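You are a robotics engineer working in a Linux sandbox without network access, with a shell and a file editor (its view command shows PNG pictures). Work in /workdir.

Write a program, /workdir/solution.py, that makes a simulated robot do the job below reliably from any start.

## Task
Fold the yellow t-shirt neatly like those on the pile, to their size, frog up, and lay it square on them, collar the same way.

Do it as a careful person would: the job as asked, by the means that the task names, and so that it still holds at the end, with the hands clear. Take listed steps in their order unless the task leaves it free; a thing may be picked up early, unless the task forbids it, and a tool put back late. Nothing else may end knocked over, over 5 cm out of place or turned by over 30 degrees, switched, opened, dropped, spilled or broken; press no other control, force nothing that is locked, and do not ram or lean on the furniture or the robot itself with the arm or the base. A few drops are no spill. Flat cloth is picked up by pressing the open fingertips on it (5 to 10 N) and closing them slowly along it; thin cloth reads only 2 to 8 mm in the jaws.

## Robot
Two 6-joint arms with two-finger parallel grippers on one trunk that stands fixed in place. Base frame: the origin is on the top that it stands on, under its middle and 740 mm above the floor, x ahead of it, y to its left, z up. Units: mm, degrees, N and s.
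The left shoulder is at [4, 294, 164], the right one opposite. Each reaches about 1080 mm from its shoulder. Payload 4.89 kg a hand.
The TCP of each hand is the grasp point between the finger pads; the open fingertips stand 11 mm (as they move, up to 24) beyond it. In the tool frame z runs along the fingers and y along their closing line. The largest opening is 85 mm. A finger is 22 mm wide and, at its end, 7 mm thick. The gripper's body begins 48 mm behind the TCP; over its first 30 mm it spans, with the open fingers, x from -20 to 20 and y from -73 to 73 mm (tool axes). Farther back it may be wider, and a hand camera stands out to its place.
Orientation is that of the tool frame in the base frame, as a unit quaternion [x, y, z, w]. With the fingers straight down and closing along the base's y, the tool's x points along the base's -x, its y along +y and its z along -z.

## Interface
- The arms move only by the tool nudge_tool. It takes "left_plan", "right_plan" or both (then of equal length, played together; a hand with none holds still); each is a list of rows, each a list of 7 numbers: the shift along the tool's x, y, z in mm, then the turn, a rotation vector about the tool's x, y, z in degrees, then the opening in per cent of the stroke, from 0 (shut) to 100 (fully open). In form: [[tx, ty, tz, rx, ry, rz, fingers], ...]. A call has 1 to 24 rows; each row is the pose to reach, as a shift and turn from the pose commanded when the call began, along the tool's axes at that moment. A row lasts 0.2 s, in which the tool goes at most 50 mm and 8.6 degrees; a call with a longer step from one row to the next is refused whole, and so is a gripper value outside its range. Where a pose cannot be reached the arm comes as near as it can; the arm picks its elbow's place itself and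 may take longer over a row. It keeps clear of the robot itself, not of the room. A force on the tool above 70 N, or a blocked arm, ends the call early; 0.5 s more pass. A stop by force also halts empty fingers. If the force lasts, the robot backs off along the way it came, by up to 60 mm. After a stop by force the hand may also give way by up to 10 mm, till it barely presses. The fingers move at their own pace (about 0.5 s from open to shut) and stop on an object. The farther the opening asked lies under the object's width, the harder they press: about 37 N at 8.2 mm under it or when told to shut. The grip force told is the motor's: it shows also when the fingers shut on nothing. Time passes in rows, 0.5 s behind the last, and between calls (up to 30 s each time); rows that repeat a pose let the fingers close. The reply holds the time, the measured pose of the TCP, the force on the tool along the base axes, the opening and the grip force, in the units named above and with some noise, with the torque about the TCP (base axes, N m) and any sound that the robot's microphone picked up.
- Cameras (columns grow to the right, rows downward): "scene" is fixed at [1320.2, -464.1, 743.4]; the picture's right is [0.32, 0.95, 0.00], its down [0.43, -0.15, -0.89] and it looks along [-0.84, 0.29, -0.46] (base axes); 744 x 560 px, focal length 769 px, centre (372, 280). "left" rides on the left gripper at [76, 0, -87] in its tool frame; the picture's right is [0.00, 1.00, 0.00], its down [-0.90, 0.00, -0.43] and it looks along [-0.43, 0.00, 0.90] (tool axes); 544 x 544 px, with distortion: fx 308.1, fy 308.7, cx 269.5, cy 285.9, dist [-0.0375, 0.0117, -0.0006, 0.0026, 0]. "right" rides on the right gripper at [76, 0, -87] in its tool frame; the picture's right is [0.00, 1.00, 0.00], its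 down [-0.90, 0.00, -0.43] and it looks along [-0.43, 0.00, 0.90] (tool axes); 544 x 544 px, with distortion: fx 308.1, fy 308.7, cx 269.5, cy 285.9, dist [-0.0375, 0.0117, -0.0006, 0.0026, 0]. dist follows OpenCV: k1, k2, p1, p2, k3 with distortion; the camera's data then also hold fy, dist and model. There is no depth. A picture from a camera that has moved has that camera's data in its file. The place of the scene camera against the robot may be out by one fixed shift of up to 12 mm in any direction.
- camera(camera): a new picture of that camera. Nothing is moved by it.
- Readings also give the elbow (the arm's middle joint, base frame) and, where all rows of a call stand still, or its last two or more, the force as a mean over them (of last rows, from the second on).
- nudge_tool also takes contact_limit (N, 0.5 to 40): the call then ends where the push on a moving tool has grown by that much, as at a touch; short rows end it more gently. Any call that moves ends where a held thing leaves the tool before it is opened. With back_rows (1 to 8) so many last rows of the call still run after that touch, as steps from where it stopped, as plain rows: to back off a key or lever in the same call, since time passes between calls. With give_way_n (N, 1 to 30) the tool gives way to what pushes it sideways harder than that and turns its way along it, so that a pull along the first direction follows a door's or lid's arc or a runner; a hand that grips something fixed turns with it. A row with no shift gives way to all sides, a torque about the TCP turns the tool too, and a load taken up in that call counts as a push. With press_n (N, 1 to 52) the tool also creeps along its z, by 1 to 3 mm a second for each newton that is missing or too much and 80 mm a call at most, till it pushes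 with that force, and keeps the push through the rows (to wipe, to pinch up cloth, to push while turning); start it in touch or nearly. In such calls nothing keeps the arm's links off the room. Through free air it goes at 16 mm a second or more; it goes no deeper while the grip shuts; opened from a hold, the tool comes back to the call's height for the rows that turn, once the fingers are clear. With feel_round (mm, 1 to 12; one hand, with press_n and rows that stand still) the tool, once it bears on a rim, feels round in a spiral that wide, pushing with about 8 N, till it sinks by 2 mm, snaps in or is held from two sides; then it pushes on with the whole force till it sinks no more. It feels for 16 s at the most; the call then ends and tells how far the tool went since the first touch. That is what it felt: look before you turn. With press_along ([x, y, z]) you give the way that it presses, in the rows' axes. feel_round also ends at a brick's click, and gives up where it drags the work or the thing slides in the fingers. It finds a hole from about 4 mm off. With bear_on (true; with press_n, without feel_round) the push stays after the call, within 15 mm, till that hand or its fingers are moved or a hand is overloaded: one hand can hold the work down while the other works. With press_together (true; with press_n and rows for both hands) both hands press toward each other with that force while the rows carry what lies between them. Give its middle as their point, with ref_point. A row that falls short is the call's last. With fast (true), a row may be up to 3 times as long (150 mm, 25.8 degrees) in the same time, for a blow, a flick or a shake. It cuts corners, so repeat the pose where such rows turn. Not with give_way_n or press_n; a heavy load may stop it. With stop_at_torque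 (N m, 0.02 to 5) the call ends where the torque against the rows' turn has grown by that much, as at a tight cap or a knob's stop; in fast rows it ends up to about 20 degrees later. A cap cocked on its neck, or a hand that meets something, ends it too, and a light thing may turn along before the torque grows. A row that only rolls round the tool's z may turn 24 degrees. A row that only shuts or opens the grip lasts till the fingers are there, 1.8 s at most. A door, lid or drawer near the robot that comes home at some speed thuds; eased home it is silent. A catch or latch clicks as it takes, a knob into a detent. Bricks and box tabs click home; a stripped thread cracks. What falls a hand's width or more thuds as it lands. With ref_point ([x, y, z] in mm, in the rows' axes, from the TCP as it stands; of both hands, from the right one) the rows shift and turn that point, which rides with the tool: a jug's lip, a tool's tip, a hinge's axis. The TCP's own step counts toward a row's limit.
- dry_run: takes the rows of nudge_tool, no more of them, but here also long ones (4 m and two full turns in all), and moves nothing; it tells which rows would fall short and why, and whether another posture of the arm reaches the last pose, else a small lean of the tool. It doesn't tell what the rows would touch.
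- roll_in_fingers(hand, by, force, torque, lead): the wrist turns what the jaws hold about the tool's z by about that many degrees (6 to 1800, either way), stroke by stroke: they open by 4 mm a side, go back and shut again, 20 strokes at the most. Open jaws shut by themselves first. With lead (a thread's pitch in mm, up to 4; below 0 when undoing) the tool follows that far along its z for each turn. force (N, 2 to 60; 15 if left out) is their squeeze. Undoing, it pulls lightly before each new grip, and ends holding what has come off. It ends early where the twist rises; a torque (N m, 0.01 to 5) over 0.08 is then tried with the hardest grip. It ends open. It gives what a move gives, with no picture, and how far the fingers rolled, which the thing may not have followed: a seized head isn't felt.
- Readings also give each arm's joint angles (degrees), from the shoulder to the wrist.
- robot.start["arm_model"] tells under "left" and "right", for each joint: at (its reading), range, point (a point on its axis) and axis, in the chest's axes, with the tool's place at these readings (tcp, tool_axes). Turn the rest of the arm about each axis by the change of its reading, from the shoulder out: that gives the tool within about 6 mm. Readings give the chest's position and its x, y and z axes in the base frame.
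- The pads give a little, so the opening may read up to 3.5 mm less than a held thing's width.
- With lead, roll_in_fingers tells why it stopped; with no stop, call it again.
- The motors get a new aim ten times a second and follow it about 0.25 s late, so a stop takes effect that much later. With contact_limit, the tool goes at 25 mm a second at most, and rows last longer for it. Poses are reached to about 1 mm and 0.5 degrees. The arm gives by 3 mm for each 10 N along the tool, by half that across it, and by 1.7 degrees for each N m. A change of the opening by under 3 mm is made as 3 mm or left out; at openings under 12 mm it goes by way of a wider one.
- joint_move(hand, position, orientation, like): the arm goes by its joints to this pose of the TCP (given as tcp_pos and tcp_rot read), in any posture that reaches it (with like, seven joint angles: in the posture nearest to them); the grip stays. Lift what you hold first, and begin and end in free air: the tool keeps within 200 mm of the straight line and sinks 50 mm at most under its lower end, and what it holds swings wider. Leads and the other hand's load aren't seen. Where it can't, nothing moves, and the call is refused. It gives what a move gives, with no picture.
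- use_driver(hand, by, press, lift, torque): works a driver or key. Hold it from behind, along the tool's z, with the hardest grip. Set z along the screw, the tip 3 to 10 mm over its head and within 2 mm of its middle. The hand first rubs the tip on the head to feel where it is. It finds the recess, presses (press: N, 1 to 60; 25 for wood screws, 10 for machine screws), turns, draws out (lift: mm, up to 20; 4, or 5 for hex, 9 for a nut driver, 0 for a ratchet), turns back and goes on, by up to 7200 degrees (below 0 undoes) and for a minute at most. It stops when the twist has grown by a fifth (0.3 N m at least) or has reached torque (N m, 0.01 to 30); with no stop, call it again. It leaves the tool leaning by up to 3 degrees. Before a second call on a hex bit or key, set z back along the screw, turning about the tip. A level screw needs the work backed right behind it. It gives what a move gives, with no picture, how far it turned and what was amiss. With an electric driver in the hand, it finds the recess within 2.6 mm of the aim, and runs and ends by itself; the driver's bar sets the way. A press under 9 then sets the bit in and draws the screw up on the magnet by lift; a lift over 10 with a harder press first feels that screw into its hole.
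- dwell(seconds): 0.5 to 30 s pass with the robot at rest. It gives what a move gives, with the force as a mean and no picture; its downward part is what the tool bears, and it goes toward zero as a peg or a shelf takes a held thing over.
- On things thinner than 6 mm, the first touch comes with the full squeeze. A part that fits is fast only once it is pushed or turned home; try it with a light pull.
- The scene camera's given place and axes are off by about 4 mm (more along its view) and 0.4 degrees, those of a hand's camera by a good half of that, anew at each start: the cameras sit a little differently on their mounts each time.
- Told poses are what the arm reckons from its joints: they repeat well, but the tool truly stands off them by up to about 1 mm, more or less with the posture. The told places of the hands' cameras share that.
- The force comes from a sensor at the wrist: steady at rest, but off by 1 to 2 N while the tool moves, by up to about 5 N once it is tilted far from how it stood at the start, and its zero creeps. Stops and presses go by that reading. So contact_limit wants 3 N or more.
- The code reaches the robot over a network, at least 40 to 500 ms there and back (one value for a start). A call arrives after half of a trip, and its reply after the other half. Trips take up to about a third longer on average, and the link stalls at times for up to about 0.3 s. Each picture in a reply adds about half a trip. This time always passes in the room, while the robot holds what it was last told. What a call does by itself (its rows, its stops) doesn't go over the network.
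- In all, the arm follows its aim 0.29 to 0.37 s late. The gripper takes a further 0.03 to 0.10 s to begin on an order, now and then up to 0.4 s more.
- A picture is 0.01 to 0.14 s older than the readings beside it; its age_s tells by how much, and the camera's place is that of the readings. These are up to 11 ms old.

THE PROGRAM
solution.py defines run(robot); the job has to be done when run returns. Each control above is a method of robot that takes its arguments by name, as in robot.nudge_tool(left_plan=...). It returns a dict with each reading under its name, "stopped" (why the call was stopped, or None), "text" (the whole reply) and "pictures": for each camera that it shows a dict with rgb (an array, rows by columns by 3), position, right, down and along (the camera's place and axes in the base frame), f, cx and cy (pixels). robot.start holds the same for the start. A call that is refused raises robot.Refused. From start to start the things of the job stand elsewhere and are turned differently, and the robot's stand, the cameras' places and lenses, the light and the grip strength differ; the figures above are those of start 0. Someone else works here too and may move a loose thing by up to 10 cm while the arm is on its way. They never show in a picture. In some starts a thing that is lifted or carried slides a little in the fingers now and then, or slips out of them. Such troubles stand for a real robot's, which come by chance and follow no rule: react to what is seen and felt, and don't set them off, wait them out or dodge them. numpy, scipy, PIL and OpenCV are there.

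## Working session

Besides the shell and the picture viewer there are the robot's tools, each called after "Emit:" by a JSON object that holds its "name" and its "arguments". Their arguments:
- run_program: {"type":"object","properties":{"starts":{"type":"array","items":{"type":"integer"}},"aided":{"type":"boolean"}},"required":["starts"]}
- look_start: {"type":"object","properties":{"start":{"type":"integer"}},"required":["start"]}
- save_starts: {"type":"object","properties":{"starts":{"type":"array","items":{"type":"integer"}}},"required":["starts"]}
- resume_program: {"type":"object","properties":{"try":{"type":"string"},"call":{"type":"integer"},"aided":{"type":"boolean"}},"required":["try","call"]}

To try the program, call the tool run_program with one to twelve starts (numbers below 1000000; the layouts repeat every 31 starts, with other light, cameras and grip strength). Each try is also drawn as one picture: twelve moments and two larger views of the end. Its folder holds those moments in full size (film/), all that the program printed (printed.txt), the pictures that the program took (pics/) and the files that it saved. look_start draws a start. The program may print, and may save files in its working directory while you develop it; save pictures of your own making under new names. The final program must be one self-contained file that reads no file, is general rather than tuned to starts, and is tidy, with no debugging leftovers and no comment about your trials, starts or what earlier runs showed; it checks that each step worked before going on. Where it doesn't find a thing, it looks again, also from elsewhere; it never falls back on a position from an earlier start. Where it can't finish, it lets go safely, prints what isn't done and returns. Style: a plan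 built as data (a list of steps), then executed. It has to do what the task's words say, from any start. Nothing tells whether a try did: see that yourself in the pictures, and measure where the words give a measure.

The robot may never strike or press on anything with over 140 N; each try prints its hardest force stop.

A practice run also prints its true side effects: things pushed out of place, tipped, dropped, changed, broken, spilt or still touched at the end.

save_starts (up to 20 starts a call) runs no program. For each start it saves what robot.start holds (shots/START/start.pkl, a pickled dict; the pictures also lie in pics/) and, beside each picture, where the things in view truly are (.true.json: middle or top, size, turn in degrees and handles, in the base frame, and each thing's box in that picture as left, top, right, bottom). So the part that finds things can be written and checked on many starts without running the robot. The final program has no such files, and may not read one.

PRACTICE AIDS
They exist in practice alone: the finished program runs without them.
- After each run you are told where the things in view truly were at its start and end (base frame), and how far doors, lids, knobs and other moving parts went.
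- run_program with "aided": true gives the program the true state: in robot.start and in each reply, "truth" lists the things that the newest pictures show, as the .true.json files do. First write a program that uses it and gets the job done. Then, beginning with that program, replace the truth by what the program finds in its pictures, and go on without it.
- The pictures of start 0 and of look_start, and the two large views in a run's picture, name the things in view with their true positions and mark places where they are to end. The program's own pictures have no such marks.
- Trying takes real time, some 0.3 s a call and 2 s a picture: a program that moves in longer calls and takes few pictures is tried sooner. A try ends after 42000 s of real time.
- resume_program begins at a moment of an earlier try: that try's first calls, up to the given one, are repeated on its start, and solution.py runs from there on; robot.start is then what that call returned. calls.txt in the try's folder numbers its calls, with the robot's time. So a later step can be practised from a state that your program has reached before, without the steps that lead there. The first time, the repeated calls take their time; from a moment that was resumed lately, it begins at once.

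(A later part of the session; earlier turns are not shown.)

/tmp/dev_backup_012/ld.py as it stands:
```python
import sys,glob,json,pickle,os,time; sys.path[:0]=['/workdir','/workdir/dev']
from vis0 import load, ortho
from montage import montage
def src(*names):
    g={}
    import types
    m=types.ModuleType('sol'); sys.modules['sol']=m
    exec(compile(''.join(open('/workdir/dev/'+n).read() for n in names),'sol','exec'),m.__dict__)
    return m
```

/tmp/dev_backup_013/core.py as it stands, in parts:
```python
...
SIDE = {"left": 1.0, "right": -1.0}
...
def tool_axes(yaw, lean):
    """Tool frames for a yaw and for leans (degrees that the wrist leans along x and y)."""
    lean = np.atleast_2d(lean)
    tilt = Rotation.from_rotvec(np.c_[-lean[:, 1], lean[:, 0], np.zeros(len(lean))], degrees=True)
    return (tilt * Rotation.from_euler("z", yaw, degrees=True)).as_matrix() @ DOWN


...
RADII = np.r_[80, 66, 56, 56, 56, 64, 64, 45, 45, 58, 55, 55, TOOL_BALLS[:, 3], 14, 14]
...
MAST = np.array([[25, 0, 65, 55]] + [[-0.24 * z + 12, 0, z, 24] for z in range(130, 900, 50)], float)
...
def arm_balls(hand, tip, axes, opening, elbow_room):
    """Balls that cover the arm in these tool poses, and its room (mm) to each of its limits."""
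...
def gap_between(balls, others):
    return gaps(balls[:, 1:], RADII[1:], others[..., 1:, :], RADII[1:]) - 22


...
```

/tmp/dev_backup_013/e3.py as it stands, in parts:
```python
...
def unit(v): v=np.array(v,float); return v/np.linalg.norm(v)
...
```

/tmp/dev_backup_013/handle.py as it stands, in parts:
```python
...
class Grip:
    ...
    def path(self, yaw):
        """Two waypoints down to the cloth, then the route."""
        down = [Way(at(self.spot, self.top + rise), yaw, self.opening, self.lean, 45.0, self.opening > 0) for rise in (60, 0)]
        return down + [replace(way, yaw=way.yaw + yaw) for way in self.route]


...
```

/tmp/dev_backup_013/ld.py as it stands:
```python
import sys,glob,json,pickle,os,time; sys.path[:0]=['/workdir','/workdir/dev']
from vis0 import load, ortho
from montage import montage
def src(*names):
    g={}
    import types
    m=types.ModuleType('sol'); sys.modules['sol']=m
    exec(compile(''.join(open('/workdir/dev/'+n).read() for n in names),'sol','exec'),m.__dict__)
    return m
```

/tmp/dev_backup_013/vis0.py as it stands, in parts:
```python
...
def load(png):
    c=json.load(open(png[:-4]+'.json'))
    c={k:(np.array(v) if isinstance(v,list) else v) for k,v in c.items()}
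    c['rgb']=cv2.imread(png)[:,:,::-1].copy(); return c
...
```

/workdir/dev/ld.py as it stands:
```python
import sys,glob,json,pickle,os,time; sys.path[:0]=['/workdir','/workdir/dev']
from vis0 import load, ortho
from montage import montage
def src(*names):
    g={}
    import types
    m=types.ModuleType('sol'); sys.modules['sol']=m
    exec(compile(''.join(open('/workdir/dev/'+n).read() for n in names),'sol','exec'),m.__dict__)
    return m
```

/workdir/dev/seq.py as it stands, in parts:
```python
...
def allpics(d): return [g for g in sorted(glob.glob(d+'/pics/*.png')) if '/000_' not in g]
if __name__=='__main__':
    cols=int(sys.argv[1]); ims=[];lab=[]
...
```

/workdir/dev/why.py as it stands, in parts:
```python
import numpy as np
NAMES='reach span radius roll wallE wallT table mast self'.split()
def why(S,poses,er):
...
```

Emit:
{"name": "run_program", "arguments": {"starts": [0,1,2,3,4,5,6,7], "aided": true}}

```text
start 0: the program ran to its end; ended at 65 s after 463 calls; force stops 0; side effects: none; picture: runs/016_start0/film.png
truly, at the start (base frame, mm): yellow t-shirt middle [414.0, -74.0, 26.0], its own corners (two of the hem, then the upper outer ends) [[395.0, -73.0, 1.0], [445.0, -117.0, 1.0], [477.0, -145.0, 5.0], [329.0, -24.0, 1.0]], the middle of its top edge [450.0, -183.0, 1.0], 24% lying open; empty portion cup middle [534.0, -584.0, 15.0], turned 90.0 degrees; empty portion cup middle [590.0, -610.0, 15.0], turned 90.0 degrees; empty portion cup middle [450.0, -616.0, 15.0], turned 90.0 degrees; empty baking case middle [580.0, -720.0, 15.0], turned 90.0 degrees; empty baking case middle [488.0, -706.0, 15.0], turned 90.0 degrees; sprinkle dish middle [320.0, -620.0, 23.0], turned 90.0 degrees
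truly, at the end (base frame, mm): yellow t-shirt middle [414.0, -74.0, 26.0], its own corners (two of the hem, then the upper outer ends) [[395.0, -73.0, 1.0], [445.0, -117.0, 1.0], [477.0, -145.0, 5.0], [329.0, -24.0, 1.0]], the middle of its top edge [450.0, -183.0, 1.0], 24% lying open; folded yellow t-shirt middle [299.0, 287.0, 31.0], turned 125.0 degrees; folded yellow t-shirt middle [297.0, 298.0, 10.0], turned 122.0 degrees

start 1: the program ran to its end; ended at 182 s after 463 calls; force stops 0; side effects: none; picture: runs/016_start1/film.png
truly, at the start (base frame, mm): yellow t-shirt middle [229.0, 79.0, 26.0], its own corners (two of the hem, then the upper outer ends) [[245.0, 68.0, 1.0], [228.0, 133.0, 1.0], [217.0, 174.0, 5.0], [272.0, -10.0, 1.0]], the middle of its top edge [261.0, 190.0, 1.0], 24% lying open; lid middle [590.0, 645.0, 66.0], turned -90.0 degrees; sprinkle dish middle [280.0, 620.0, 23.0], turned -90.0 degrees; take-home box middle [590.0, 645.0, 34.0], turned -90.0 degrees; side plate middle [370.0, 760.0, 10.0], turned -90.0 degrees
truly, at the end (base frame, mm): yellow t-shirt middle [229.0, 79.0, 26.0], its own corners (two of the hem, then the upper outer ends) [[245.0, 68.0, 1.0], [228.0, 133.0, 1.0], [217.0, 174.0, 5.0], [272.0, -10.0, 1.0]], the middle of its top edge [261.0, 190.0, 1.0], 24% lying open; folded yellow t-shirt middle [160.0, -185.0, 31.0], turned -87.0 degrees; folded yellow t-shirt middle [161.0, -193.0, 10.0], turned -90.0 degrees

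start 2: the program ran to its end; ended at 161 s after 463 calls; force stops 0; side effects: none; picture: runs/016_start2/film.png
truly, at the start (base frame, mm): yellow t-shirt middle [210.0, 71.0, 26.0], its own corners (two of the hem, then the upper outer ends) [[228.0, 67.0, 1.0], [186.0, 119.0, 1.0], [159.0, 152.0, 5.0], [285.0, 8.0, 1.0]], the middle of its top edge [193.0, 185.0, 1.0], 24% lying open; lid middle [590.0, 645.0, 66.0], turned -90.0 degrees; take-home box middle [590.0, 645.0, 34.0], turned -90.0 degrees
truly, at the end (base frame, mm): yellow t-shirt middle [210.0, 71.0, 26.0], its own corners (two of the hem, then the upper outer ends) [[228.0, 67.0, 1.0], [186.0, 119.0, 1.0], [159.0, 152.0, 5.0], [285.0, 8.0, 1.0]], the middle of its top edge [193.0, 185.0, 1.0], 24% lying open; folded yellow t-shirt middle [317.0, -333.0, 31.0], turned -109.0 degrees

start 3: the program ran to its end; ended at 126 s after 463 calls; force stops 0; side effects: none; picture: runs/016_start3/film.png
truly, at the start (base frame, mm): yellow t-shirt middle [345.0, -120.0, 26.0], its own corners (two of the hem, then the upper outer ends) [[327.0, -114.0, 1.0], [363.0, -171.0, 1.0], [387.0, -206.0, 5.0], [276.0, -49.0, 1.0]], the middle of its top edge [350.0, -235.0, 1.0], 24% lying open; folded yellow t-shirt middle [342.0, 301.0, 31.0], turned 70.0 degrees; empty portion cup middle [534.0, -584.0, 15.0], turned 90.0 degrees; folded yellow t-shirt middle [348.0, 306.0, 10.0], turned 68.0 degrees
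truly, at the end (base frame, mm): yellow t-shirt middle [345.0, -120.0, 26.0], its own corners (two of the hem, then the upper outer ends) [[327.0, -114.0, 1.0], [363.0, -171.0, 1.0], [387.0, -206.0, 5.0], [276.0, -49.0, 1.0]], the middle of its top edge [350.0, -235.0, 1.0], 24% lying open; folded yellow t-shirt middle [342.0, 301.0, 31.0], turned 70.0 degrees; folded yellow t-shirt middle [348.0, 306.0, 10.0], turned 68.0 degrees

start 4: the program ran to its end; ended at 47 s after 463 calls; force stops 0; side effects: none; picture: runs/016_start4/film.png
truly, at the start (base frame, mm): yellow t-shirt middle [410.0, -81.0, 26.0], its own corners (two of the hem, then the upper outer ends) [[395.0, -69.0, 1.0], [408.0, -135.0, 1.0], [416.0, -176.0, 5.0], [372.0, 10.0, 1.0]], the middle of its top edge [371.0, -190.0, 1.0], 24% lying open; folded yellow t-shirt middle [309.0, 293.0, 31.0], turned 72.0 degrees; empty portion cup middle [534.0, -584.0, 15.0], turned 90.0 degrees; folded yellow t-shirt middle [313.0, 299.0, 10.0], turned 69.0 degrees; empty portion cup middle [450.0, -616.0, 15.0], turned 90.0 degrees; empty portion cup middle [590.0, -610.0, 15.0], turned 90.0 degrees
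truly, at the end (base frame, mm): yellow t-shirt middle [410.0, -81.0, 26.0], its own corners (two of the hem, then the upper outer ends) [[395.0, -69.0, 1.0], [408.0, -135.0, 1.0], [416.0, -176.0, 5.0], [372.0, 10.0, 1.0]], the middle of its top edge [371.0, -190.0, 1.0], 24% lying open; folded yellow t-shirt middle [309.0, 293.0, 31.0], turned 72.0 degrees; folded yellow t-shirt middle [313.0, 299.0, 10.0], turned 69.0 degrees

start 5: the program ran to its end; ended at 145 s after 463 calls; force stops 0; side effects: none; picture: runs/016_start5/film.png
truly, at the start (base frame, mm): yellow t-shirt middle [263.0, -110.0, 26.0], its own corners (two of the hem, then the upper outer ends) [[245.0, -107.0, 1.0], [291.0, -156.0, 1.0], [320.0, -186.0, 5.0], [182.0, -53.0, 1.0]], the middle of its top edge [289.0, -222.0, 1.0], 24% lying open; empty portion cup middle [484.0, -584.0, 15.0], turned 90.0 degrees; empty portion cup middle [540.0, -610.0, 15.0], turned 90.0 degrees; folded yellow t-shirt middle [372.0, 277.0, 31.0], turned 85.0 degrees; folded yellow t-shirt middle [374.0, 290.0, 10.0], turned 82.0 degrees; empty portion cup middle [400.0, -616.0, 15.0], turned 90.0 degrees; empty baking case middle [530.0, -720.0, 15.0], turned 90.0 degrees
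truly, at the end (base frame, mm): yellow t-shirt middle [263.0, -110.0, 26.0], its own corners (two of the hem, then the upper outer ends) [[245.0, -107.0, 1.0], [291.0, -156.0, 1.0], [320.0, -186.0, 5.0], [182.0, -53.0, 1.0]], the middle of its top edge [289.0, -222.0, 1.0], 24% lying open; folded yellow t-shirt middle [372.0, 277.0, 31.0], turned 85.0 degrees; folded yellow t-shirt middle [374.0, 290.0, 10.0], turned 82.0 degrees; empty portion cup middle [484.0, -584.0, 15.0], turned 90.0 degrees

start 6: the program ran to its end; ended at 45 s after 463 calls; force stops 0; side effects: none; picture: runs/016_start6/film.png
truly, at the start (base frame, mm): yellow t-shirt middle [366.0, -32.0, 26.0], its own corners (two of the hem, then the upper outer ends) [[348.0, -29.0, 1.0], [391.0, -80.0, 1.0], [418.0, -112.0, 5.0], [289.0, 29.0, 1.0]], the middle of its top edge [386.0, -146.0, 1.0], 24% lying open; empty portion cup middle [534.0, -584.0, 15.0], turned 90.0 degrees; empty portion cup middle [590.0, -610.0, 15.0], turned 90.0 degrees; empty portion cup middle [450.0, -616.0, 15.0], turned 90.0 degrees; empty baking case middle [488.0, -706.0, 15.0], turned 90.0 degrees; sprinkle dish middle [320.0, -620.0, 23.0], turned 90.0 degrees; empty baking case middle [580.0, -720.0, 15.0], turned 90.0 degrees; empty baking case middle [396.0, -732.0, 15.0], turned 90.0 degrees
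truly, at the end (base frame, mm): yellow t-shirt middle [366.0, -32.0, 26.0], its own corners (two of the hem, then the upper outer ends) [[348.0, -29.0, 1.0], [391.0, -80.0, 1.0], [418.0, -112.0, 5.0], [289.0, 29.0, 1.0]], the middle of its top edge [386.0, -146.0, 1.0], 24% lying open; folded yellow t-shirt middle [280.0, 315.0, 31.0], turned 112.0 degrees; folded yellow t-shirt middle [277.0, 323.0, 10.0], turned 110.0 degrees

start 7: the program ran to its end; ended at 82 s after 463 calls; force stops 0; side effects: none; picture: runs/016_start7/film.png
truly, at the start (base frame, mm): yellow t-shirt middle [281.0, -149.0, 26.0], its own corners (two of the hem, then the upper outer ends) [[265.0, -139.0, 1.0], [287.0, -202.0, 1.0], [302.0, -241.0, 5.0], [230.0, -64.0, 1.0]], the middle of its top edge [260.0, -262.0, 1.0], 24% lying open; empty portion cup middle [490.0, -610.0, 15.0], turned 90.0 degrees; empty portion cup middle [434.0, -584.0, 15.0], turned 90.0 degrees; empty baking case middle [480.0, -720.0, 15.0], turned 90.0 degrees; empty portion cup middle [350.0, -616.0, 15.0], turned 90.0 degrees; empty baking case middle [388.0, -706.0, 15.0], turned 90.0 degrees; folded yellow t-shirt middle [212.0, 213.0, 31.0], turned 65.0 degrees; folded yellow t-shirt middle [218.0, 215.0, 10.0], turned 63.0 degrees
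truly, at the end (base frame, mm): yellow t-shirt middle [281.0, -149.0, 26.0], its own corners (two of the hem, then the upper outer ends) [[265.0, -139.0, 1.0], [287.0, -202.0, 1.0], [302.0, -241.0, 5.0], [230.0, -64.0, 1.0]], the middle of its top edge [260.0, -262.0, 1.0], 24% lying open; folded yellow t-shirt middle [212.0, 213.0, 31.0], turned 65.0 degrees; folded yellow t-shirt middle [218.0, 215.0, 10.0], turned 63.0 degrees; empty portion cup middle [434.0, -584.0, 15.0], turned 90.0 degrees
```

```bash
cd /workdir && cat > dev/dry.py <<'E'
import sys,re,collections; sys.path.insert(0,'/workdir/dev')
from ld import *
import numpy as np
S=src('core.py')
D=[x for g in sorted(glob.glob('/workdir/runs/016_*/dry.pkl')) for x in pickle.load(open(g,'rb'))]
def parse(t):
    m=re.findall(r'(left|right) hand would fall short: [^(]*\(row (\d+): ([^;)]*)',t)
    if not m: return None
    h,r,why=min(m,key=lambda x:int(x[1])); return h,int(r)-1,why
def room(h,P): return S.arm_balls(h,P[:,:3],np.concatenate([S.tool_axes(v[3],v[5:]) for v in P]),P[-1,4],2000.)
NAMES='reach span radius roll wallE wallT table mast self'.split()
if __name__=='__main__':
    C=collections.defaultdict(list)
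    for rows,t in D:
        p=parse(t); both=len(rows)==2
        if both:
            (Bl,rl),(Br,rr)=(room(h,rows[h]) for h in S.HANDS); g=S.gap_between(Bl,Br[:,None])
            if p: C['both',p[2]].append(g[p[1]])
            else: C['both','ok'].append(g.min())
        else:
            (h,P),=rows.items(); B,rm=room(h,P); rm[:,4:7]=999
            if p: k=rm[p[1]].argmin(); C[re.sub(r'\d+','N',p[2]),NAMES[k]].append(rm[p[1],k])
            else: C['ok',NAMES[rm.min(0).argmin()]].append(rm.min())
    for k in sorted(C): print(k,len(C[k]),np.percentile(C[k],[0,10,50,90,97,100]).round())
    print(set(t[:300] for r,t in D[::150]))
E
python3 dev/dry.py
```

```text
('both', 'ok') 1238 [-70. -52. -18.   5.   9.  10.]
('both', 'the arm would meet the other arm') 362 [-67. -57. -43. -13.  -1.  10.]
('joint N at its end (N is at the shoulder', 'radius') 1 [-51. -51. -51. -51. -51. -51.]
('joint N at its end (N is at the shoulder', 'reach') 35 [-26. -24. -18. -12. -10.  -8.]
('joint N at its end (N is at the shoulder', 'roll') 94 [-36. -35. -32. -28. -28. -27.]
('ok', 'mast') 248 [-73. -23.   2.  20.  24.  25.]
('ok', 'radius') 229 [-60. -44. -11.  17.  23.  25.]
('ok', 'reach') 33 [-14. -11.   6.  20.  22.  23.]
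('ok', 'roll') 73 [-28. -24.  -1.  18.  22.  24.]
('ok', 'self') 33 [-8.  2. 16. 24. 24. 24.]
('ok', 'span') 405 [-29. -18.   5.  22.  24.  25.]
("the arm can't take that pose from this posture", 'radius') 14 [-64. -64. -61. -60. -60. -60.]
("the arm would meet the robot's body", 'mast') 85 [-65. -41. -20.  -9.  -2.   2.]
("the arm would meet the robot's body", 'radius') 143 [-57. -46. -18.   4.  11.  35.]
("the arm would meet the robot's body", 'roll') 2 [-26. -25. -21. -17. -16. -16.]
("the arm would meet the robot's body", 'self') 276 [-20.  -7.   3.  13.  18.  38.]
("the arm would meet the robot's body", 'span') 409 [-38. -32. -25. -15.   5.  19.]
{"left hand would fall short: row 13, 14, 15, 16, 17, 18, 19, 20, 21, 22, 23, 24 (row 13: the arm would meet the robot's body; short by 3.0 mm and 1.0 degrees; no clear posture reaches the last pose from here)", 'right hand would fall short: row 23, 24 (row 23: the arm would meet the other arm; short by 4.0 mm and 1.0 degrees; no clear posture reaches the last pose from here)', "right hand would fall short: row 14, 15, 16, 17, 18, 19, 20, 21, 22, 23, 24 (row 14: the arm would meet the robot's body; short by 10.0 mm and 1.0 degrees; no clear posture reaches the last pose from here)", "left hand would fall short: row 23, 24 (row 23: the arm would meet the robot's body; short by 3.0 mm and 0.0 degrees; no clear posture reaches the last pose from here; it does with the tool turned by [-11.0, 10.0, -2.0] degrees about the base axes)", 'left hand would fall short: row 19, 20 (row 19: the arm would meet the other arm; short by 9.0 mm and 2.0 degrees; another posture of the arm reaches the last pose)\nright hand would fall short: row 18, 19, 20 (row 18: the arm would meet the other arm; short by 3.0 mm and 1.0 degrees; another posture',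 "left hand would fall short: row 20, 21, 22, 23, 24 (row 20: the arm would meet the robot's body; short by 7.0 mm and 3.0 degrees; no clear posture reaches the last pose from here; it does with the tool turned by [7.0, 13.0, 2.0] degrees about the base axes)", 'right hand would fall short: row 21 (row 21: the arm would meet the other arm; short by 6.0 mm and 1.0 degrees; another posture of the arm reaches the last pose)', 'left hand would fall short: row 23, 24 (row 23: the arm would meet the other arm; short by 10.0 mm and 0.0 degrees; another posture of the arm reaches the last pose)', 'left hand would fall short: row 21, 22, 23, 24 (row 21: the arm would meet the other arm; short by 12.0 mm and 1.0 degrees; another posture of the arm reaches the last pose)', 'left hand would fall short: row 20, 21 (row 20: the arm would meet the other arm; short by 14.0 mm and 2.0 degrees; another posture of the arm reaches the last pose)\nright hand would fall short: row 20, 21 (row 20: the arm would meet the other arm; short by 7.0 mm and 3.0 degrees; another posture of', "left hand would fall short: row 22, 23, 24 (row 22: the arm can't take that pose from this posture; short by 6.0 mm and 1.0 degrees; no clear posture reaches the last pose from here; it does with the tool turned by [4.0, 14.0, -3.0] degrees about the base axes)", 'left hand would fall short: row 24 (row 24: the arm would meet the other arm; short by 5.0 mm and 1.0 degrees; another posture of the arm reaches the last pose)\nright hand would fall short: row 23, 24 (row 23: the arm would meet the other arm; short by 6.0 mm and 1.0 degrees; another posture of the ', 'every row is in reach', "right hand would fall short: row 17, 18, 19, 20, 21, 22, 23, 24 (row 17: the arm would meet the robot's body; short by 4.0 mm and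 0.0 degrees; no clear posture reaches the last pose from here; it does with the tool turned by [-13.0, 3.0, -6.0] degrees about the base axes)"}
```

```bash
cd /workdir && cat > dev/dry2.py <<'E'
from dry import *
neg=[];pos=[];nb=[];pb=[]
def mir(h,B): return B*[1,S.SIDE[h],1]
for rows,t in D:
    p=parse(t)
    R={h:room(h,P) for h,P in rows.items()}
    n=p[1] if p else 24
    for h in rows:
        neg.append(mir(h,R[h][0][max(n-4,0):n] if p else R[h][0][6:]))
    if p and "robot's body" in p[2]: pos.append(mir(p[0],R[p[0]][0][n:n+1]))
    if len(rows)==2:
        X=np.stack([R['left'][0],R['right'][0]],1)
        nb.append(X[max(n-4,0):n] if p else X[6:])
        if p and 'other arm' in p[2]: pb.append(X[n:n+1])
neg,pos,nb,pb=map(np.concatenate,(neg,pos,nb,pb))
np.savez('/workdir/dev/dry.npz',neg=neg,pos=pos,nb=nb,pb=pb); print(neg.shape,pos.shape,nb.shape,pb.shape)
np.set_printoptions(precision=0,suppress=True,linewidth=250)
def dist(B):
    other=np.concatenate([B[:,:10],np.broadcast_to(S.MAST[:,:3],(len(B),)+S.MAST[:,:3].shape)],1)
    return np.linalg.norm(B[:,:,None]-other[:,None],axis=-1)
dn,dp=dist(neg),dist(pos)
thr=dn.min(0); under=(dp<thr-0.01)
print('explained',under.any((1,2)).mean())
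left=np.ones(len(pos),bool)
for _ in range(25):
    c=under[left].sum(0); i,j=np.unravel_index(c.argmax(),c.shape)
    rj=np.r_[S.RADII[:10],S.MAST[:,3]][j]
    print('ball',i,'vs',j if j<10 else 'mast z=%d'%S.MAST[j-10,2],'n',c.max(),'thr %.0f'%thr[i,j],'model %.0f'%(S.RADII[i]+rj)); left&=~under[:,i,j]
print(left.sum())
dn,dp=(np.linalg.norm(X[:,0,:,None]-X[:,1,None],axis=-1) for X in (nb,pb))
dn,dp=(np.minimum(d,d.transpose(0,2,1)) for d in (dn,dp))
thr=dn.min(0); under=dp<thr; left=np.ones(len(pb),bool); print('explained',under.any((1,2)).mean())
for _ in range(15):
    c=under[left].sum(0); i,j=np.unravel_index(c.argmax(),c.shape)
    print('ball',i,'vs',j,'n',c.max(),'thr %.0f'%thr[i,j],'model %.0f'%(S.RADII[i]+S.RADII[j]+22)); left&=~under[:,i,j]
E
cd dev && python3 dry2.py; python3 -c "import torch" ; python3 -c "import jax"
```

```text
(70078, 22, 3) (915, 22, 3) (23732, 2, 22, 3) (362, 2, 22, 3)
explained 0.2677595628415301
ball 1 vs 8 n 75 thr 237 model 111
ball 16 vs 1 n 23 thr 99 model 90
ball 5 vs mast z=380 n 22 thr 84 model 88
ball 17 vs 1 n 17 thr 95 model 100
ball 4 vs mast z=430 n 12 thr 173 model 80
ball 19 vs mast z=280 n 10 thr 65 model 79
ball 9 vs mast z=230 n 8 thr 193 model 82
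ball 13 vs 1 n 7 thr 138 model 112
ball 21 vs 1 n 7 thr 96 model 80
ball 19 vs mast z=230 n 6 thr 66 model 79
ball 14 vs 1 n 5 thr 122 model 106
ball 9 vs mast z=330 n 4 thr 200 model 82
ball 13 vs 2 n 4 thr 187 model 102
ball 21 vs 0 n 4 thr 109 model 94
ball 4 vs mast z=280 n 3 thr 118 model 80
ball 4 vs mast z=380 n 3 thr 148 model 80
ball 5 vs mast z=430 n 3 thr 81 model 88
ball 14 vs mast z=65 n 3 thr 73 model 95
ball 2 vs mast z=230 n 2 thr 264 model 80
ball 4 vs mast z=330 n 2 thr 128 model 80
ball 10 vs mast z=380 n 2 thr 97 model 79
ball 14 vs 0 n 2 thr 162 model 120
ball 15 vs 1 n 2 thr 94 model 90
ball 17 vs mast z=130 n 2 thr 40 model 58
ball 0 vs 8 n 1 thr 255 model 125
686
explained 0.17403314917127072
ball 2 vs 19 n 6 thr 98 model 133
ball 2 vs 14 n 4 thr 130 model 118
ball 9 vs 11 n 4 thr 110 model 135
ball 1 vs 18 n 3 thr 99 model 116
ball 2 vs 20 n 3 thr 95 model 92
ball 3 vs 8 n 3 thr 223 model 123
ball 10 vs 10 n 3 thr 133 model 132
ball 17 vs 19 n 3 thr 54 model 111
ball 1 vs 11 n 2 thr 135 model 143
ball 3 vs 4 n 2 thr 390 model 134
ball 3 vs 14 n 2 thr 120 model 118
ball 4 vs 8 n 2 thr 217 model 123
ball 4 vs 18 n 2 thr 121 model 106
ball 6 vs 13 n 2 thr 220 model 132
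ball 8 vs 12 n 2 thr 101 model 115Traceback (most recent call last):
  File "<string>", line 1, in <module>
    import torch
ModuleNotFoundError: No module named 'torch'
Traceback (most recent call last):
  File "<string>", line 1, in <module>
    import jax
ModuleNotFoundError: No module named 'jax'
```

```bash
cd /workdir && cat > dev/dry3.py <<'E'
from dry import *
from scipy import optimize
np.set_printoptions(precision=0,suppress=True,linewidth=250)
Z=np.load('/workdir/dev/dry.npz'); neg,pos,nb,pb=(Z[k] for k in('neg','pos','nb','pb'))
M=S.MAST[:,:3]
def feats(B):
    mast=np.linalg.norm(B[:,:,None]-M[1:],axis=-1).min(2); foot=np.linalg.norm(B-M[0],axis=-1)
    own=np.linalg.norm(B[:,:,None]-B[:,None,:10],axis=-1)
    return np.concatenate([own,foot[...,None],mast[...,None]],2)   # n,22,12
valid=np.zeros((22,12),bool); valid[1:,10:]=True; valid[9:,:4]=True; valid[12:,:9]=True; valid[19,:]=valid[12]
names=['base','u0','u1','u2','u3','u4','f0','f1','f2','f3','wrist','hub','t185','t130','t75','fa','fb','cam','tb','t260','tipa','tipb']
fn,fp=feats(neg),feats(pos)
def clear(f,r,rs): return np.where(valid,f-r[:,None]-np.r_[r[:10],rs],1e3).reshape(len(f),-1)
r0=np.r_[S.RADII,55,24]
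fn=fn[clear(fn,r0[:22],r0[22:]).min(1)<45]
print(len(fn))
def loss(x):
    L=0;g=np.zeros(24)
    for f,sg,w in((fn,1,1.),(fp,-1,4.)):
        c=clear(f,x[:22],x[22:]); m=c.min(1,keepdims=True); e=np.exp(-(c-m)/2); s=e.sum(1,keepdims=True); sm=(m-2*np.log(s))[:,0]; p=(e/s).reshape(len(f),22,12)
        z=sg*sm/2.5; q=1/(1+np.exp(-np.clip(z,-40,40))); L+=-w*np.log(0.01+0.99*q).sum(); dz=-w*0.99*q*(1-q)/(0.01+0.99*q)*sg/2.5
        G=-(p*dz[:,None,None]).sum(0); g[:22]+=G.sum(1); g[:10]+=G.sum(0)[:10]; g[22:]+=G.sum(0)[10:]
    return L+0.003*((x-r0)**2).sum(),g+0.006*(x-r0)
best=None
for d in (0,5,10):
    o=optimize.minimize(loss,r0+d,jac=True,method='L-BFGS-B',options=dict(maxiter=60)); print(o.fun)
    if best is None or o.fun<best.fun: best=o
x=best.x; print({n:round(a) for n,a in zip(names+['foot','mast'],x)})
cp,cn=clear(fp,x[:22],x[22:]),clear(fn,x[:22],x[22:])
print('pos',np.percentile(cp.min(1),[0,10,50,90,97,99,100])); print('neg',np.percentile(cn.min(1),[0,.1,1,3,10,50]))
C=collections.defaultdict(list)
for c in cp:
    i,j=divmod(c.argmin(),12); C[names[i],(names[:10]+['foot','mast'])[j]].append(c.min())
for k in sorted(C,key=lambda k:-len(C[k]))[:25]: print(k,len(C[k]),np.percentile(C[k],[0,50,90,100]))
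E
cd dev && time python3 dry3.py
```

```text
5488
1991.2368240668943
1991.4015386258225
1992.2850634505992
{'base': 98, 'u0': 88, 'u1': 55, 'u2': 56, 'u3': 56, 'u4': 71, 'f0': 75, 'f1': 45, 'f2': 45, 'f3': 55, 'wrist': 60, 'hub': 43, 't185': 45, 't130': 71, 't75': 36, 'fa': 22, 'fb': 20, 'cam': 20, 'tb': 13, 't260': 51, 'tipa': 17, 'tipb': 19, 'foot': 16, 'mast': 20}
pos [-58. -14.  -6.  -0.   3.   6.  25.]
neg [-21. -17.  -8.  -4.   1.  15.]
('wrist', 'u0') 335 [-17.  -6.  -1.   3.]
('cam', 'u0') 130 [-22.  -6.  -1.   3.]
('t130', 'u0') 109 [-30.  -8.   1.  11.]
('fa', 'u0') 88 [-24.  -7.   1.   5.]
('fb', 'u0') 66 [-17.  -7.  -0.  25.]
('u4', 'mast') 60 [-58.  -9.  -0.   9.]
('tipb', 'u0') 35 [-17.  -7.   0.   3.]
('t260', 'mast') 29 [-17.  -8.  -1.   1.]
('tipa', 'u0') 24 [-17.  -7.   3.  20.]
('wrist', 'mast') 9 [-18. -11.  -4.   3.]
('tipb', 'base') 8 [-16.  -3.  15.  23.]
('cam', 'mast') 5 [-3. -0.  3.  6.]
('tipa', 'base') 4 [-17.  -9.  -4.  -3.]
('t130', 'mast') 4 [-30. -20. -11.  -8.]
('fb', 'foot') 2 [-5. -5. -4. -4.]
('fb', 'base') 1 [-5. -5. -5. -5.]
('tb', 'u0') 1 [-9. -9. -9. -9.]
('f0', 'mast') 1 [-2. -2. -2. -2.]
('fa', 'foot') 1 [-3. -3. -3. -3.]
('t130', 'foot') 1 [-19. -19. -19. -19.]
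('f3', 'base') 1 [-6. -6. -6. -6.]
('cam', 'foot') 1 [6. 6. 6. 6.]
real	0m6.101s
user	0m6.862s
sys	0m2.048s
```

```bash
cd /workdir && cat > dev/dry4.py <<'E'
from dry import *
from scipy import optimize
np.set_printoptions(precision=0,suppress=True,linewidth=250)
Z=np.load('/workdir/dev/dry.npz'); nb,pb=Z['nb'],Z['pb']
names=['base','u0','u1','u2','u3','u4','f0','f1','f2','f3','wrist','hub','t185','t130','t75','fa','fb','cam','tb','t260','tipa','tipb']
fn,fp=(np.linalg.norm(X[:,0,:,None]-X[:,1,None],axis=-1) for X in (nb,pb))
def clear(f,r): return (f-r[:,None]-r).reshape(len(f),-1)
r0=S.RADII*1.
fn=fn[clear(fn,r0).min(1)<60]
def loss(x):
    L=0;g=np.zeros(22)
    for f,sg,w in((fn,1,1.),(fp,-1,4.)):
        c=clear(f,x); m=c.min(1,keepdims=True); e=np.exp(-(c-m)/2); s=e.sum(1,keepdims=True); sm=(m-2*np.log(s))[:,0]; p=(e/s).reshape(len(f),22,22)
        z=sg*sm/3.5; q=1/(1+np.exp(-np.clip(z,-40,40))); L+=-w*np.log(0.01+0.99*q).sum(); dz=-w*0.99*q*(1-q)/(0.01+0.99*q)*sg/3.5
        G=-(p*dz[:,None,None]).sum(0); g+=G.sum(1)+G.sum(0)
    return L+0.003*((x-r0)**2).sum(),g+0.006*(x-r0)
x=min((optimize.minimize(loss,r0+d,jac=True,method='L-BFGS-B',options=dict(maxiter=60)) for d in(-5,0,5,10)),key=lambda o:o.fun).x
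print({n:round(a) for n,a in zip(names,x)})
cp,cn=clear(fp,x),clear(fn,x)
print('pos',np.percentile(cp.min(1),[0,10,50,90,97,99,100])); print('neg',np.percentile(cn.min(1),[0,.1,1,3,10,50]))
C=collections.defaultdict(list)
for c in cp:
    i,j=sorted(divmod(c.argmin(),22)); C[names[i],names[j]].append(c.min())
for k in sorted(C,key=lambda k:-max(C[k]))[:25]: print(k,len(C[k]),np.percentile(C[k],[0,50,90,100]))
E
cd dev && time python3 dry4.py
```

```text
{'base': 80, 'u0': 102, 'u1': 61, 'u2': 59, 'u3': 55, 'u4': 101, 'f0': 64, 'f1': 50, 'f2': 60, 'f3': 67, 'wrist': 45, 'hub': 40, 't185': 43, 't130': 32, 't75': 16, 'fa': 9, 'fb': 3, 'cam': 3, 'tb': 5, 't260': 43, 'tipa': 13, 'tipb': 22}
pos [-32. -14.  -4.   9.  15.  19.  36.]
neg [-69. -35. -11.   0.  14.  55.]
('u4', 't185') 5 [-21.  -3.  35.  36.]
('wrist', 'cam') 3 [14. 17. 23. 24.]
('wrist', 't185') 22 [-13.  -2.   8.  19.]
('wrist', 't130') 4 [17. 17. 19. 19.]
('u4', 't260') 17 [-32.  -1.  14.  17.]
('wrist', 'hub') 11 [-11.  -3.   3.  17.]
('hub', 'cam') 2 [ 6. 11. 14. 15.]
('wrist', 't260') 87 [-16.  -4.   5.  14.]
('t185', 't260') 25 [-7. -1.  7. 13.]
('t185', 't130') 8 [-11.  -3.  10.  13.]
('t185', 'cam') 5 [-7.  3. 11. 12.]
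('t185', 'fa') 2 [11. 11. 11. 11.]
('u0', 'cam') 16 [-19.  -6.   7.  11.]
('u3', 't260') 3 [-3. -1.  7.  9.]
('u0', 'tipb') 16 [-18.  -6.   3.   8.]
('cam', 't260') 2 [-1.  3.  7.  7.]
('hub', 't260') 13 [-10.  -6.   4.   7.]
('t130', 't260') 4 [-1.  1.  4.  6.]
('t185', 'tb') 2 [-2.  1.  4.  5.]
('f3', 'wrist') 4 [-15.  -7.   2.   5.]
('wrist', 'tb') 1 [4. 4. 4. 4.]
('u2', 't260') 5 [-16.  -2.   3.   3.]
('u0', 'fa') 7 [-18.  -7.   2.   3.]
('t260', 't260') 23 [-13.  -7.  -2.   2.]
('t185', 't185') 14 [-17.  -8.  -3.   1.]
real	0m16.951s
user	0m26.624s
sys	0m4.683s
```

```bash
cd /workdir && cat > dev/dry5.py <<'E'
from dry import *
np.set_printoptions(precision=0,suppress=True,linewidth=250)
Z=np.load('/workdir/dev/dry.npz'); neg,pos,nb,pb=(Z[k] for k in('neg','pos','nb','pb'))
names=['base','u0','u1','u2','u3','u4','f0','f1','f2','f3','wrist','hub','t185','t130','t75','fa','fb','cam','tb','t260','tipa','tipb']
R=np.array([92,88,58,58,58,70,66,50,52,60,56,48,48,52,40,24,24,28,24,50,16,16.])
M=S.MAST.copy(); M[0,3]=45
def body(B):
    a=(np.linalg.norm(B[:,1:,None]-M[:,:3],axis=-1)-R[1:,None]-M[:,3]).reshape(len(B),-1)-5
    b=(np.linalg.norm(B[:,10:,None]-B[:,None,:4],axis=-1)-R[10:,None]-R[:4]).reshape(len(B),-1)-8
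    return a,b
a,b=body(pos); c=np.minimum(a.min(1),b.min(1)); print('pos',np.percentile(c,[50,90,97,99,100]))
for k in np.flatnonzero(c>0):
    B=pos[k]; z=S.unit(B[13]-B[12]); x=S.unit((B[17]-B[13])-z*((B[17]-B[13])@z)); y=np.cross(z,x); tcp=B[13]+130*z
    if a[k].min()<b[k].min(): i,j=divmod(a[k].argmin(),len(M)); print(round(c[k]),names[i+1],'mast',M[j,2],B[i+1])
    else: i,j=divmod(b[k].argmin(),4); print(round(c[k]),names[i+10],names[j],'u0 in tool',np.array([x,y,z])@(B[1]-tcp),'tcp',tcp)
a,b=body(neg); c=np.minimum(a.min(1),b.min(1)); print('neg',np.percentile(c,[0,.1,1,3,10]))
def two(X): return (np.linalg.norm(X[:,0,1:,None]-X[:,1,None,1:],axis=-1)-R[1:,None]-R[1:]).reshape(len(X),-1)-8
c=two(pb); print('two pos',np.percentile(c.min(1),[50,90,97,99,100]))
for k in np.flatnonzero(c.min(1)>0): i,j=divmod(c[k].argmin(),21); print(round(c[k].min()),names[i+1],names[j+1])
print('two neg',np.percentile(two(nb).min(1),[0,.1,1,3,10]))
E
cd dev && time python3 dry5.py
```

```text
pos [-14.  -6.  -2.   5.  22.]
1 u4 mast 430.0 [-86.  99. 439.]
9 cam u0 u0 in tool [ 98. 126. -73.] tcp [161. 329. 137.]
1 fb u0 u0 in tool [-100. -104.  -78.] tcp [187. 371.  99.]
12 fb u0 u0 in tool [  77. -144.  -83.] tcp [162. 316. 111.]
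22 fb u0 u0 in tool [ 93. 149. -48.] tcp [145. 355. 173.]
13 tipb base u0 in tool [ 153. -117.  -25.] tcp [144. 325.  46.]
8 wrist u0 u0 in tool [ -90.  122. -384.] tcp [432. 365.  33.]
13 tipa u0 u0 in tool [105. -66.  52.] tcp [132. 361. 238.]
9 tipb base u0 in tool [-89. 162. -55.] tcp [165. 348.  54.]
16 fa u0 u0 in tool [  84. -140.  -93.] tcp [212. 363. 110.]
5 fb u0 u0 in tool [  65. -140.  -93.] tcp [170. 328.  65.]
13 fb u0 u0 in tool [  35. -149.   21.] tcp [151. 367. 202.]
1 fb u0 u0 in tool [ -7. 153. -99.] tcp [147. 288.  62.]
neg [-52. -19.  -7.   3.  34.]
two pos [-26.  -8.  10.  17.  26.]
3 t130 u2
14 tipa u1
10 t260 u3
5 t130 u3
18 t260 u3
9 t260 u4
21 u3 t260
26 tb u3
13 t260 u4
13 wrist u4
16 t260 u4
1 u1 fa
20 u3 tb
10 wrist u4
5 t260 u4
1 u2 fa
15 t260 u3
11 t260 u4
7 wrist u4
17 t260 u3
two neg [-67. -52. -39. -27.  -9.]
real	0m2.791s
user	0m1.705s
sys	0m1.272s
```

```bash
cd /workdir && for d in runs/01[0-3]_*; do grep -A9 "STEP turn the shirt" $d/log.txt | grep -E "^packet|press_n|tip" | sed "s|^|${d#runs/} |" | cut -c1-150; done; for d in runs/01[0-2]_*; do echo $d; grep -B2 -A2 press_n $d/log.txt | cut -c1-150; done
```

```text
013_start31 packet -26.07400883592932 212.11399707680002 1.50705293323211 168.6880059127293 46.0
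013_start31       left tip [592.3  50.8  11.2] yaw -89 lean [10.1  0.1] F [0.4, -0.4, 0.4] w 45.5 gf 0.1
013_start31       right tip [591.3 -82.3  15.2] yaw 90 lean [ 10.  -19.8] F [-1.8, -0.2, 0.6] w 45.9 gf 0.1
013_start31 #56 t=148.6 (+2.4) real=171 rows=4 {'press_n': 7.0} 
013_start31       left tip [591.2  49.2   5. ] yaw -89 lean [10.3  0.1] F [-1.5, -0.6, 17.9] w 8.2 gf 43.6
013_start31       right tip [590.7 -78.9   6.6] yaw 91 lean [  9.9 -20.2] F [-1.6, 0.1, 9.0] w 7.3 gf 19.5
013_start34 packet -29.481704479402126 198.52854044400328 -0.238432444492247 164.01024492340548 46.0
013_start34       left tip [583.5  31.9  12.1] yaw -90 lean [10.1  5. ] F [0.6, 0.8, 0.2] w 46.2 gf 0.1
013_start34       right tip [573.  -99.   13.4] yaw 90 lean [ 10.2 -15.1] F [-0.9, 0.4, 0.6] w 45.9 gf 0.2
013_start34 #55 t=145.2 (+2.3) real=166 rows=4 {'press_n': 7.0} 
013_start34       left tip [583.4  30.8   3.9] yaw -90 lean [9.7 5.3] F [0.7, 0.6, 13.0] w 2.4 gf 35.0
013_start34       right tip [572.2 -96.7   7.3] yaw 90 lean [ 10.  -14.9] F [-1.3, 0.8, 14.7] w 6.5 gf 21.8
013_start38 packet -20.17002701306683 216.66154726785217 6.199238516719532 164.26240133964458 48.56917294127442
013_start38       left tip [512.1 -23.9  12.5] yaw -91 lean [10.2  4.9] F [0.5, 0.3, 0.4] w 49.3 gf 0.1
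013_start38       right tip [ 526.  -155.8   14.2] yaw 89 lean [  9.8 -15. ] F [-0.2, -0.6, 1.3] w 48.8 gf 0.0
013_start38 #86 t=249.7 (+2.2) real=54 rows=4 {'press_n': 7.0} 
013_start38       left tip [511.2 -25.6   5.3] yaw -91 lean [10.2  5.2] F [-1.3, 0.3, 13.3] w 6.4 gf 17.2
013_start38       right tip [ 524.5 -155.3    7.7] yaw 89 lean [ 10. -15.] F [-0.4, -0.7, 3.6] w 0.0 gf 23.5
013_start38 packet -24.882113308695438 216.66154726785217 9.611445562823768 157.05031504401592 57.993345532531634
013_start38       left tip [513.6 -20.4  13. ] yaw -91 lean [10.3  0. ] F [0.3, 0.1, 0.2] w 57.6 gf 0.0
013_start38       right tip [ 510.7 -152.1   15.4] yaw 89 lean [  9.9 -20.2] F [-0.5, -0.7, 0.8] w 57.9 gf 0.1
013_start38 #92 t=263.3 (+2.5) real=66 rows=4 {'press_n': 7.0} 
013_start38       left tip [512.6 -21.4   4.6] yaw -91 lean [10.2  0.2] F [-2.6, -1.2, 16.6] w 7.2 gf 30.1
013_start38       right tip [ 509.9 -150.8   10.4] yaw 89 lean [  9.9 -19.9] F [-1.7, -0.7, 8.7] w 3.5 gf 32.7
013_start40 packet -28.869152834571807 211.53239789513833 -7.412532266614157 170.6613786881764 48.240172041533754
013_start40       left tip [ 599.1 -141.5   11.4] yaw -105 lean [ 9.7 -2.7] F [-0.1, -0.1, -0.8] w 47.1 gf 0.0
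013_start40       right tip [ 556.2 -269.5   15.3] yaw 75 lean [  4.4 -21.6] F [-0.6, 0.1, 1.0] w 47.9 gf 0.0
013_start40 #49 t=142.7 (+2.5) real=180 rows=4 {'press_n': 7.0} 
013_start40       left tip [ 597.4 -142.4    5.7] yaw -106 lean [ 9.5 -2.4] F [-2.5, 0.8, 18.4] w 4.9 gf 27.1
013_start40       right tip [ 556.7 -266.9    7.2] yaw 75 lean [  4.4 -21.7] F [-1.5, -0.4, 5.8] w 3.4 gf 34.8
013_start48 packet -18.568667205968673 206.96134472187538 -4.091776191855537 153.53001192784404 46.0
013_start48       left tip [284.5 127.   10.5] yaw -82 lean [-10.1  -1.5] F [0.0, -0.1, 1.1] w 46.7 gf 0.3
013_start48       right tip [296.1  -5.6  15.6] yaw 98 lean [ -7.4 -21.1] F [-0.4, 0.1, 0.7] w 45.9 gf 0.0
013_start48 #64 t=183.6 (+2.5) real=125 rows=4 {'press_n': 7.0} 
013_start48       left tip [286.1 126.5   6.3] yaw -82 lean [-10.4  -1.1] F [-0.1, -0.1, 9.1] w 5.7 gf 22.0
013_start48       right tip [296.7  -3.8   6.8] yaw 98 lean [ -7.4 -21.1] F [0.3, 0.3, 3.3] w 3.2 gf 30.3
013_start53 packet -23.55243433666776 204.32172456341237 -8.02288334964721 158.37415890008015 46.0
013_start53       left tip [249.5 152.2  10.3] yaw -90 lean [-10.3   0.1] F [0.1, 0.4, 0.6] w 46.1 gf 0.2
013_start53       right tip [239.3  19.8  15.4] yaw 90 lean [-10.1 -19.9] F [0.6, -0.9, 1.1] w 45.7 gf 0.2
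013_start53 #63 t=171.2 (+2.1) real=141 rows=4 {'press_n': 7.0} 
013_start53       left tip [253.6 151.4   6.7] yaw -90 lean [-11.4   0.4] F [1.8, 0.5, 19.3] w 6.8 gf 17.6
013_start53       right tip [240.6  21.    9.1] yaw 90 lean [-10.4 -20.1] F [0.2, -0.9, 2.7] w 1.4 gf 30.3
runs/010_start27
      left tip [407.3  71.    6.4] yaw -50 lean [ 0.2 -0.2] F [-0.1, 0.3, 0.5] w 31.9 gf 0.1
      right tip [ 380.7 -201.6    6.6] yaw 40 lean [-0. -0.] F [0.1, 0.6, -0.6] w 31.9 gf 0.0
#8 t=74.2 (+6.9) real=250 rows=4 {'press_n': 7.0} 
      left tip [407.7  70.9   2.4] yaw -50 lean [-0.3 -0. ] F [0.6, 0.9, 8.4] w 2.8 gf 42.7
      right tip [ 381.7 -201.     2. ] yaw 40 lean [-0.5 -0.3] F [-0.6, -0.6, 11.0] w 3.7 gf 9.7
--
      left tip [245.6  48.9  10.3] yaw -54 lean [-14.5  20.3] F [0.4, 0.7, -0.3] w 31.9 gf 0.0
      right tip [551.8  56.1  11.4] yaw 80 lean [ 5.  29.4] F [0.3, -0.7, 0.1] w 31.6 gf 0.1
#16 t=100.1 (+6.7) real=208 rows=4 {'press_n': 7.0} 
      left tip [247.3  46.5   5.7] yaw -54 lean [-14.6  20.4] F [-1.7, 2.9, 14.8] w 2.8 gf 41.6
      right tip [550.8  52.1   6.5] yaw 80 lean [ 5.  29.5] F [-0.6, -1.7, 8.9] w 3.1 gf 7.6
--
      left tip [ 489.5 -339.4    4.3] yaw -70 lean [ 0.1 -0.1] F [-0.3, 0.4, 0.2] w 31.6 gf 0.1
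      right tip [ 199.9 -209.9    6.9] yaw 35 lean [12.   8.7] F [0.0, 0.2, -0.7] w 31.6 gf 0.0
#23 t=122.4 (+6.6) real=206 rows=4 {'press_n': 7.0} 
      left tip [ 490.2 -339.9    2.6] yaw -70 lean [-0.1 -0.1] F [-0.9, 1.3, 7.4] w 4.0 gf 15.0
      right tip [ 199.8 -209.9    4.2] yaw 35 lean [11.7  8.4] F [0.0, -0.1, 7.2] w 4.0 gf 16.0
--
      left tip [239.6  -0.5   9.2] yaw -54 lean [-2.7  3.8] F [0.0, 0.5, 0.7] w 31.9 gf 0.0
      right tip [ 217.2 -138.6    6.7] yaw 36 lean [-0.1 -0. ] F [-0.4, -0.4, 0.3] w 32.5 gf 0.3
#30 t=143.5 (+6.6) real=214 rows=4 {'press_n': 7.0} 
      left tip [240.6  -1.5   4.6] yaw -54 lean [-3.1  3.9] F [0.1, 1.0, 6.5] w 4.7 gf 10.0
      right tip [ 218.4 -137.8    4.6] yaw 36 lean [-0.5 -0.5] F [0.2, 0.1, 7.5] w 4.7 gf 7.2
--
      left tip [434.1  -3.8  17.6] yaw 35 lean [-14.4  20.3] F [0.0, 0.7, -0.4] w 51.5 gf 0.0
      right tip [ 408.  -180.7   17.7] yaw 125 lean [-20.5 -14.4] F [-0.2, 0.1, 0.9] w 51.5 gf 0.1
#37 t=163.0 (+2.5) real=76 rows=4 {'press_n': 7.0} 
      left tip [436.1  -7.    4.1] yaw 35 lean [-14.6  20.6] F [0.2, 0.0, 7.2] w 1.9 gf 42.5
      right tip [ 410.3 -178.7    6. ] yaw 126 lean [-20.8 -14.8] F [0.0, -0.1, 7.9] w 2.8 gf 41.9
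runs/011_start27
      left tip [237.5  46.4   7.5] yaw -9 lean [0.8 4.6] F [-0.5, 0.4, 0.5] w 32.5 gf 0.1
      right tip [557.6  39.7   7. ] yaw -10 lean [1.1 5. ] F [-0.1, 0.1, 0.3] w 31.6 gf 0.1
#5 t=98.9 (+2.7) real=76 rows=4 {'press_n': 7.0} 
      left tip [238.3  45.3   2.5] yaw -9 lean [0.7 4.9] F [0.7, 0.3, 6.7] w 3.7 gf 7.3
      right tip [558.3  38.9   2.4] yaw -10 lean [0.8 4.9] F [1.0, 0.5, 9.3] w 4.0 gf 41.6
--
      left tip [ 494.2 -330.     5.6] yaw -9 lean [-0.4 -5. ] F [-0.1, 0.3, 0.5] w 32.5 gf 0.1
      right tip [ 198.4 -205.6    9.3] yaw -10 lean [14.  -7.5] F [-0.1, 0.5, -0.9] w 31.9 gf 0.0
#12 t=116.3 (+2.4) real=56 rows=4 {'press_n': 7.0} 
      left tip [ 494.6 -329.6    3.4] yaw -9 lean [-0.9 -5. ] F [0.5, 0.0, 7.9] w 3.1 gf 33.5
      right tip [ 197.7 -204.8    4.6] yaw -10 lean [13.7 -7.6] F [-1.6, -1.4, 4.5] w 3.1 gf 41.5
--
      left tip [232.6 -10.7  12.4] yaw -99 lean [-3.  10.6] F [0.3, 0.5, 0.0] w 31.9 gf 0.0
      right tip [ 218.1 -140.8   11.6] yaw 80 lean [-6. -4.] F [-0.9, -0.1, -0.4] w 32.5 gf 0.1
#20 t=138.0 (+2.5) real=68 rows=4 {'press_n': 7.0} 
      left tip [234.  -12.5   4.7] yaw -100 lean [-3.4 10.8] F [0.9, 0.5, 4.8] w 2.5 gf 42.3
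      right tip [ 219.2 -140.1    4.3] yaw 80 lean [-5.6 -4.2] F [-0.7, -0.4, 9.5] w 4.7 gf 9.4
--
      left tip [590.2 -67.   10.4] yaw -99 lean [10.1 -2. ] F [-0.2, 0.0, 0.7] w 49.9 gf 0.2
      right tip [ 572.1 -198.3   14.2] yaw 80 lean [  6.7 -21.3] F [-0.5, 0.3, -1.0] w 49.9 gf 0.1
#27 t=157.2 (+2.5) real=89 rows=4 {'press_n': 7.0} 
      left tip [588.8 -67.1   5.8] yaw -99 lean [10.  -1.6] F [-3.0, -0.2, 18.8] w 6.8 gf 36.2
      right tip [ 571.6 -193.5    8.1] yaw 80 lean [  7.  -21.7] F [-4.8, -0.5, 19.9] w 8.1 gf 22.8
runs/012_start27
      left tip [592.7 -65.8  11.1] yaw -100 lean [ 9.6 -1.5] F [-0.2, 0.1, 0.7] w 49.9 gf 0.0
      right tip [ 575.3 -197.9   15.5] yaw 80 lean [  6.3 -21.4] F [-1.1, 0.2, -0.3] w 49.9 gf 0.0
#5 t=160.1 (+2.6) real=84 rows=4 {'press_n': 7.0} 
      left tip [591.8 -66.6   5.5] yaw -100 lean [ 9.6 -1.5] F [-1.4, -1.0, 16.0] w 8.4 gf 20.4
      right tip [ 574.6 -194.3    8.8] yaw 81 lean [  6.4 -21.6] F [-3.0, 0.9, 14.5] w 7.8 gf 39.9
```

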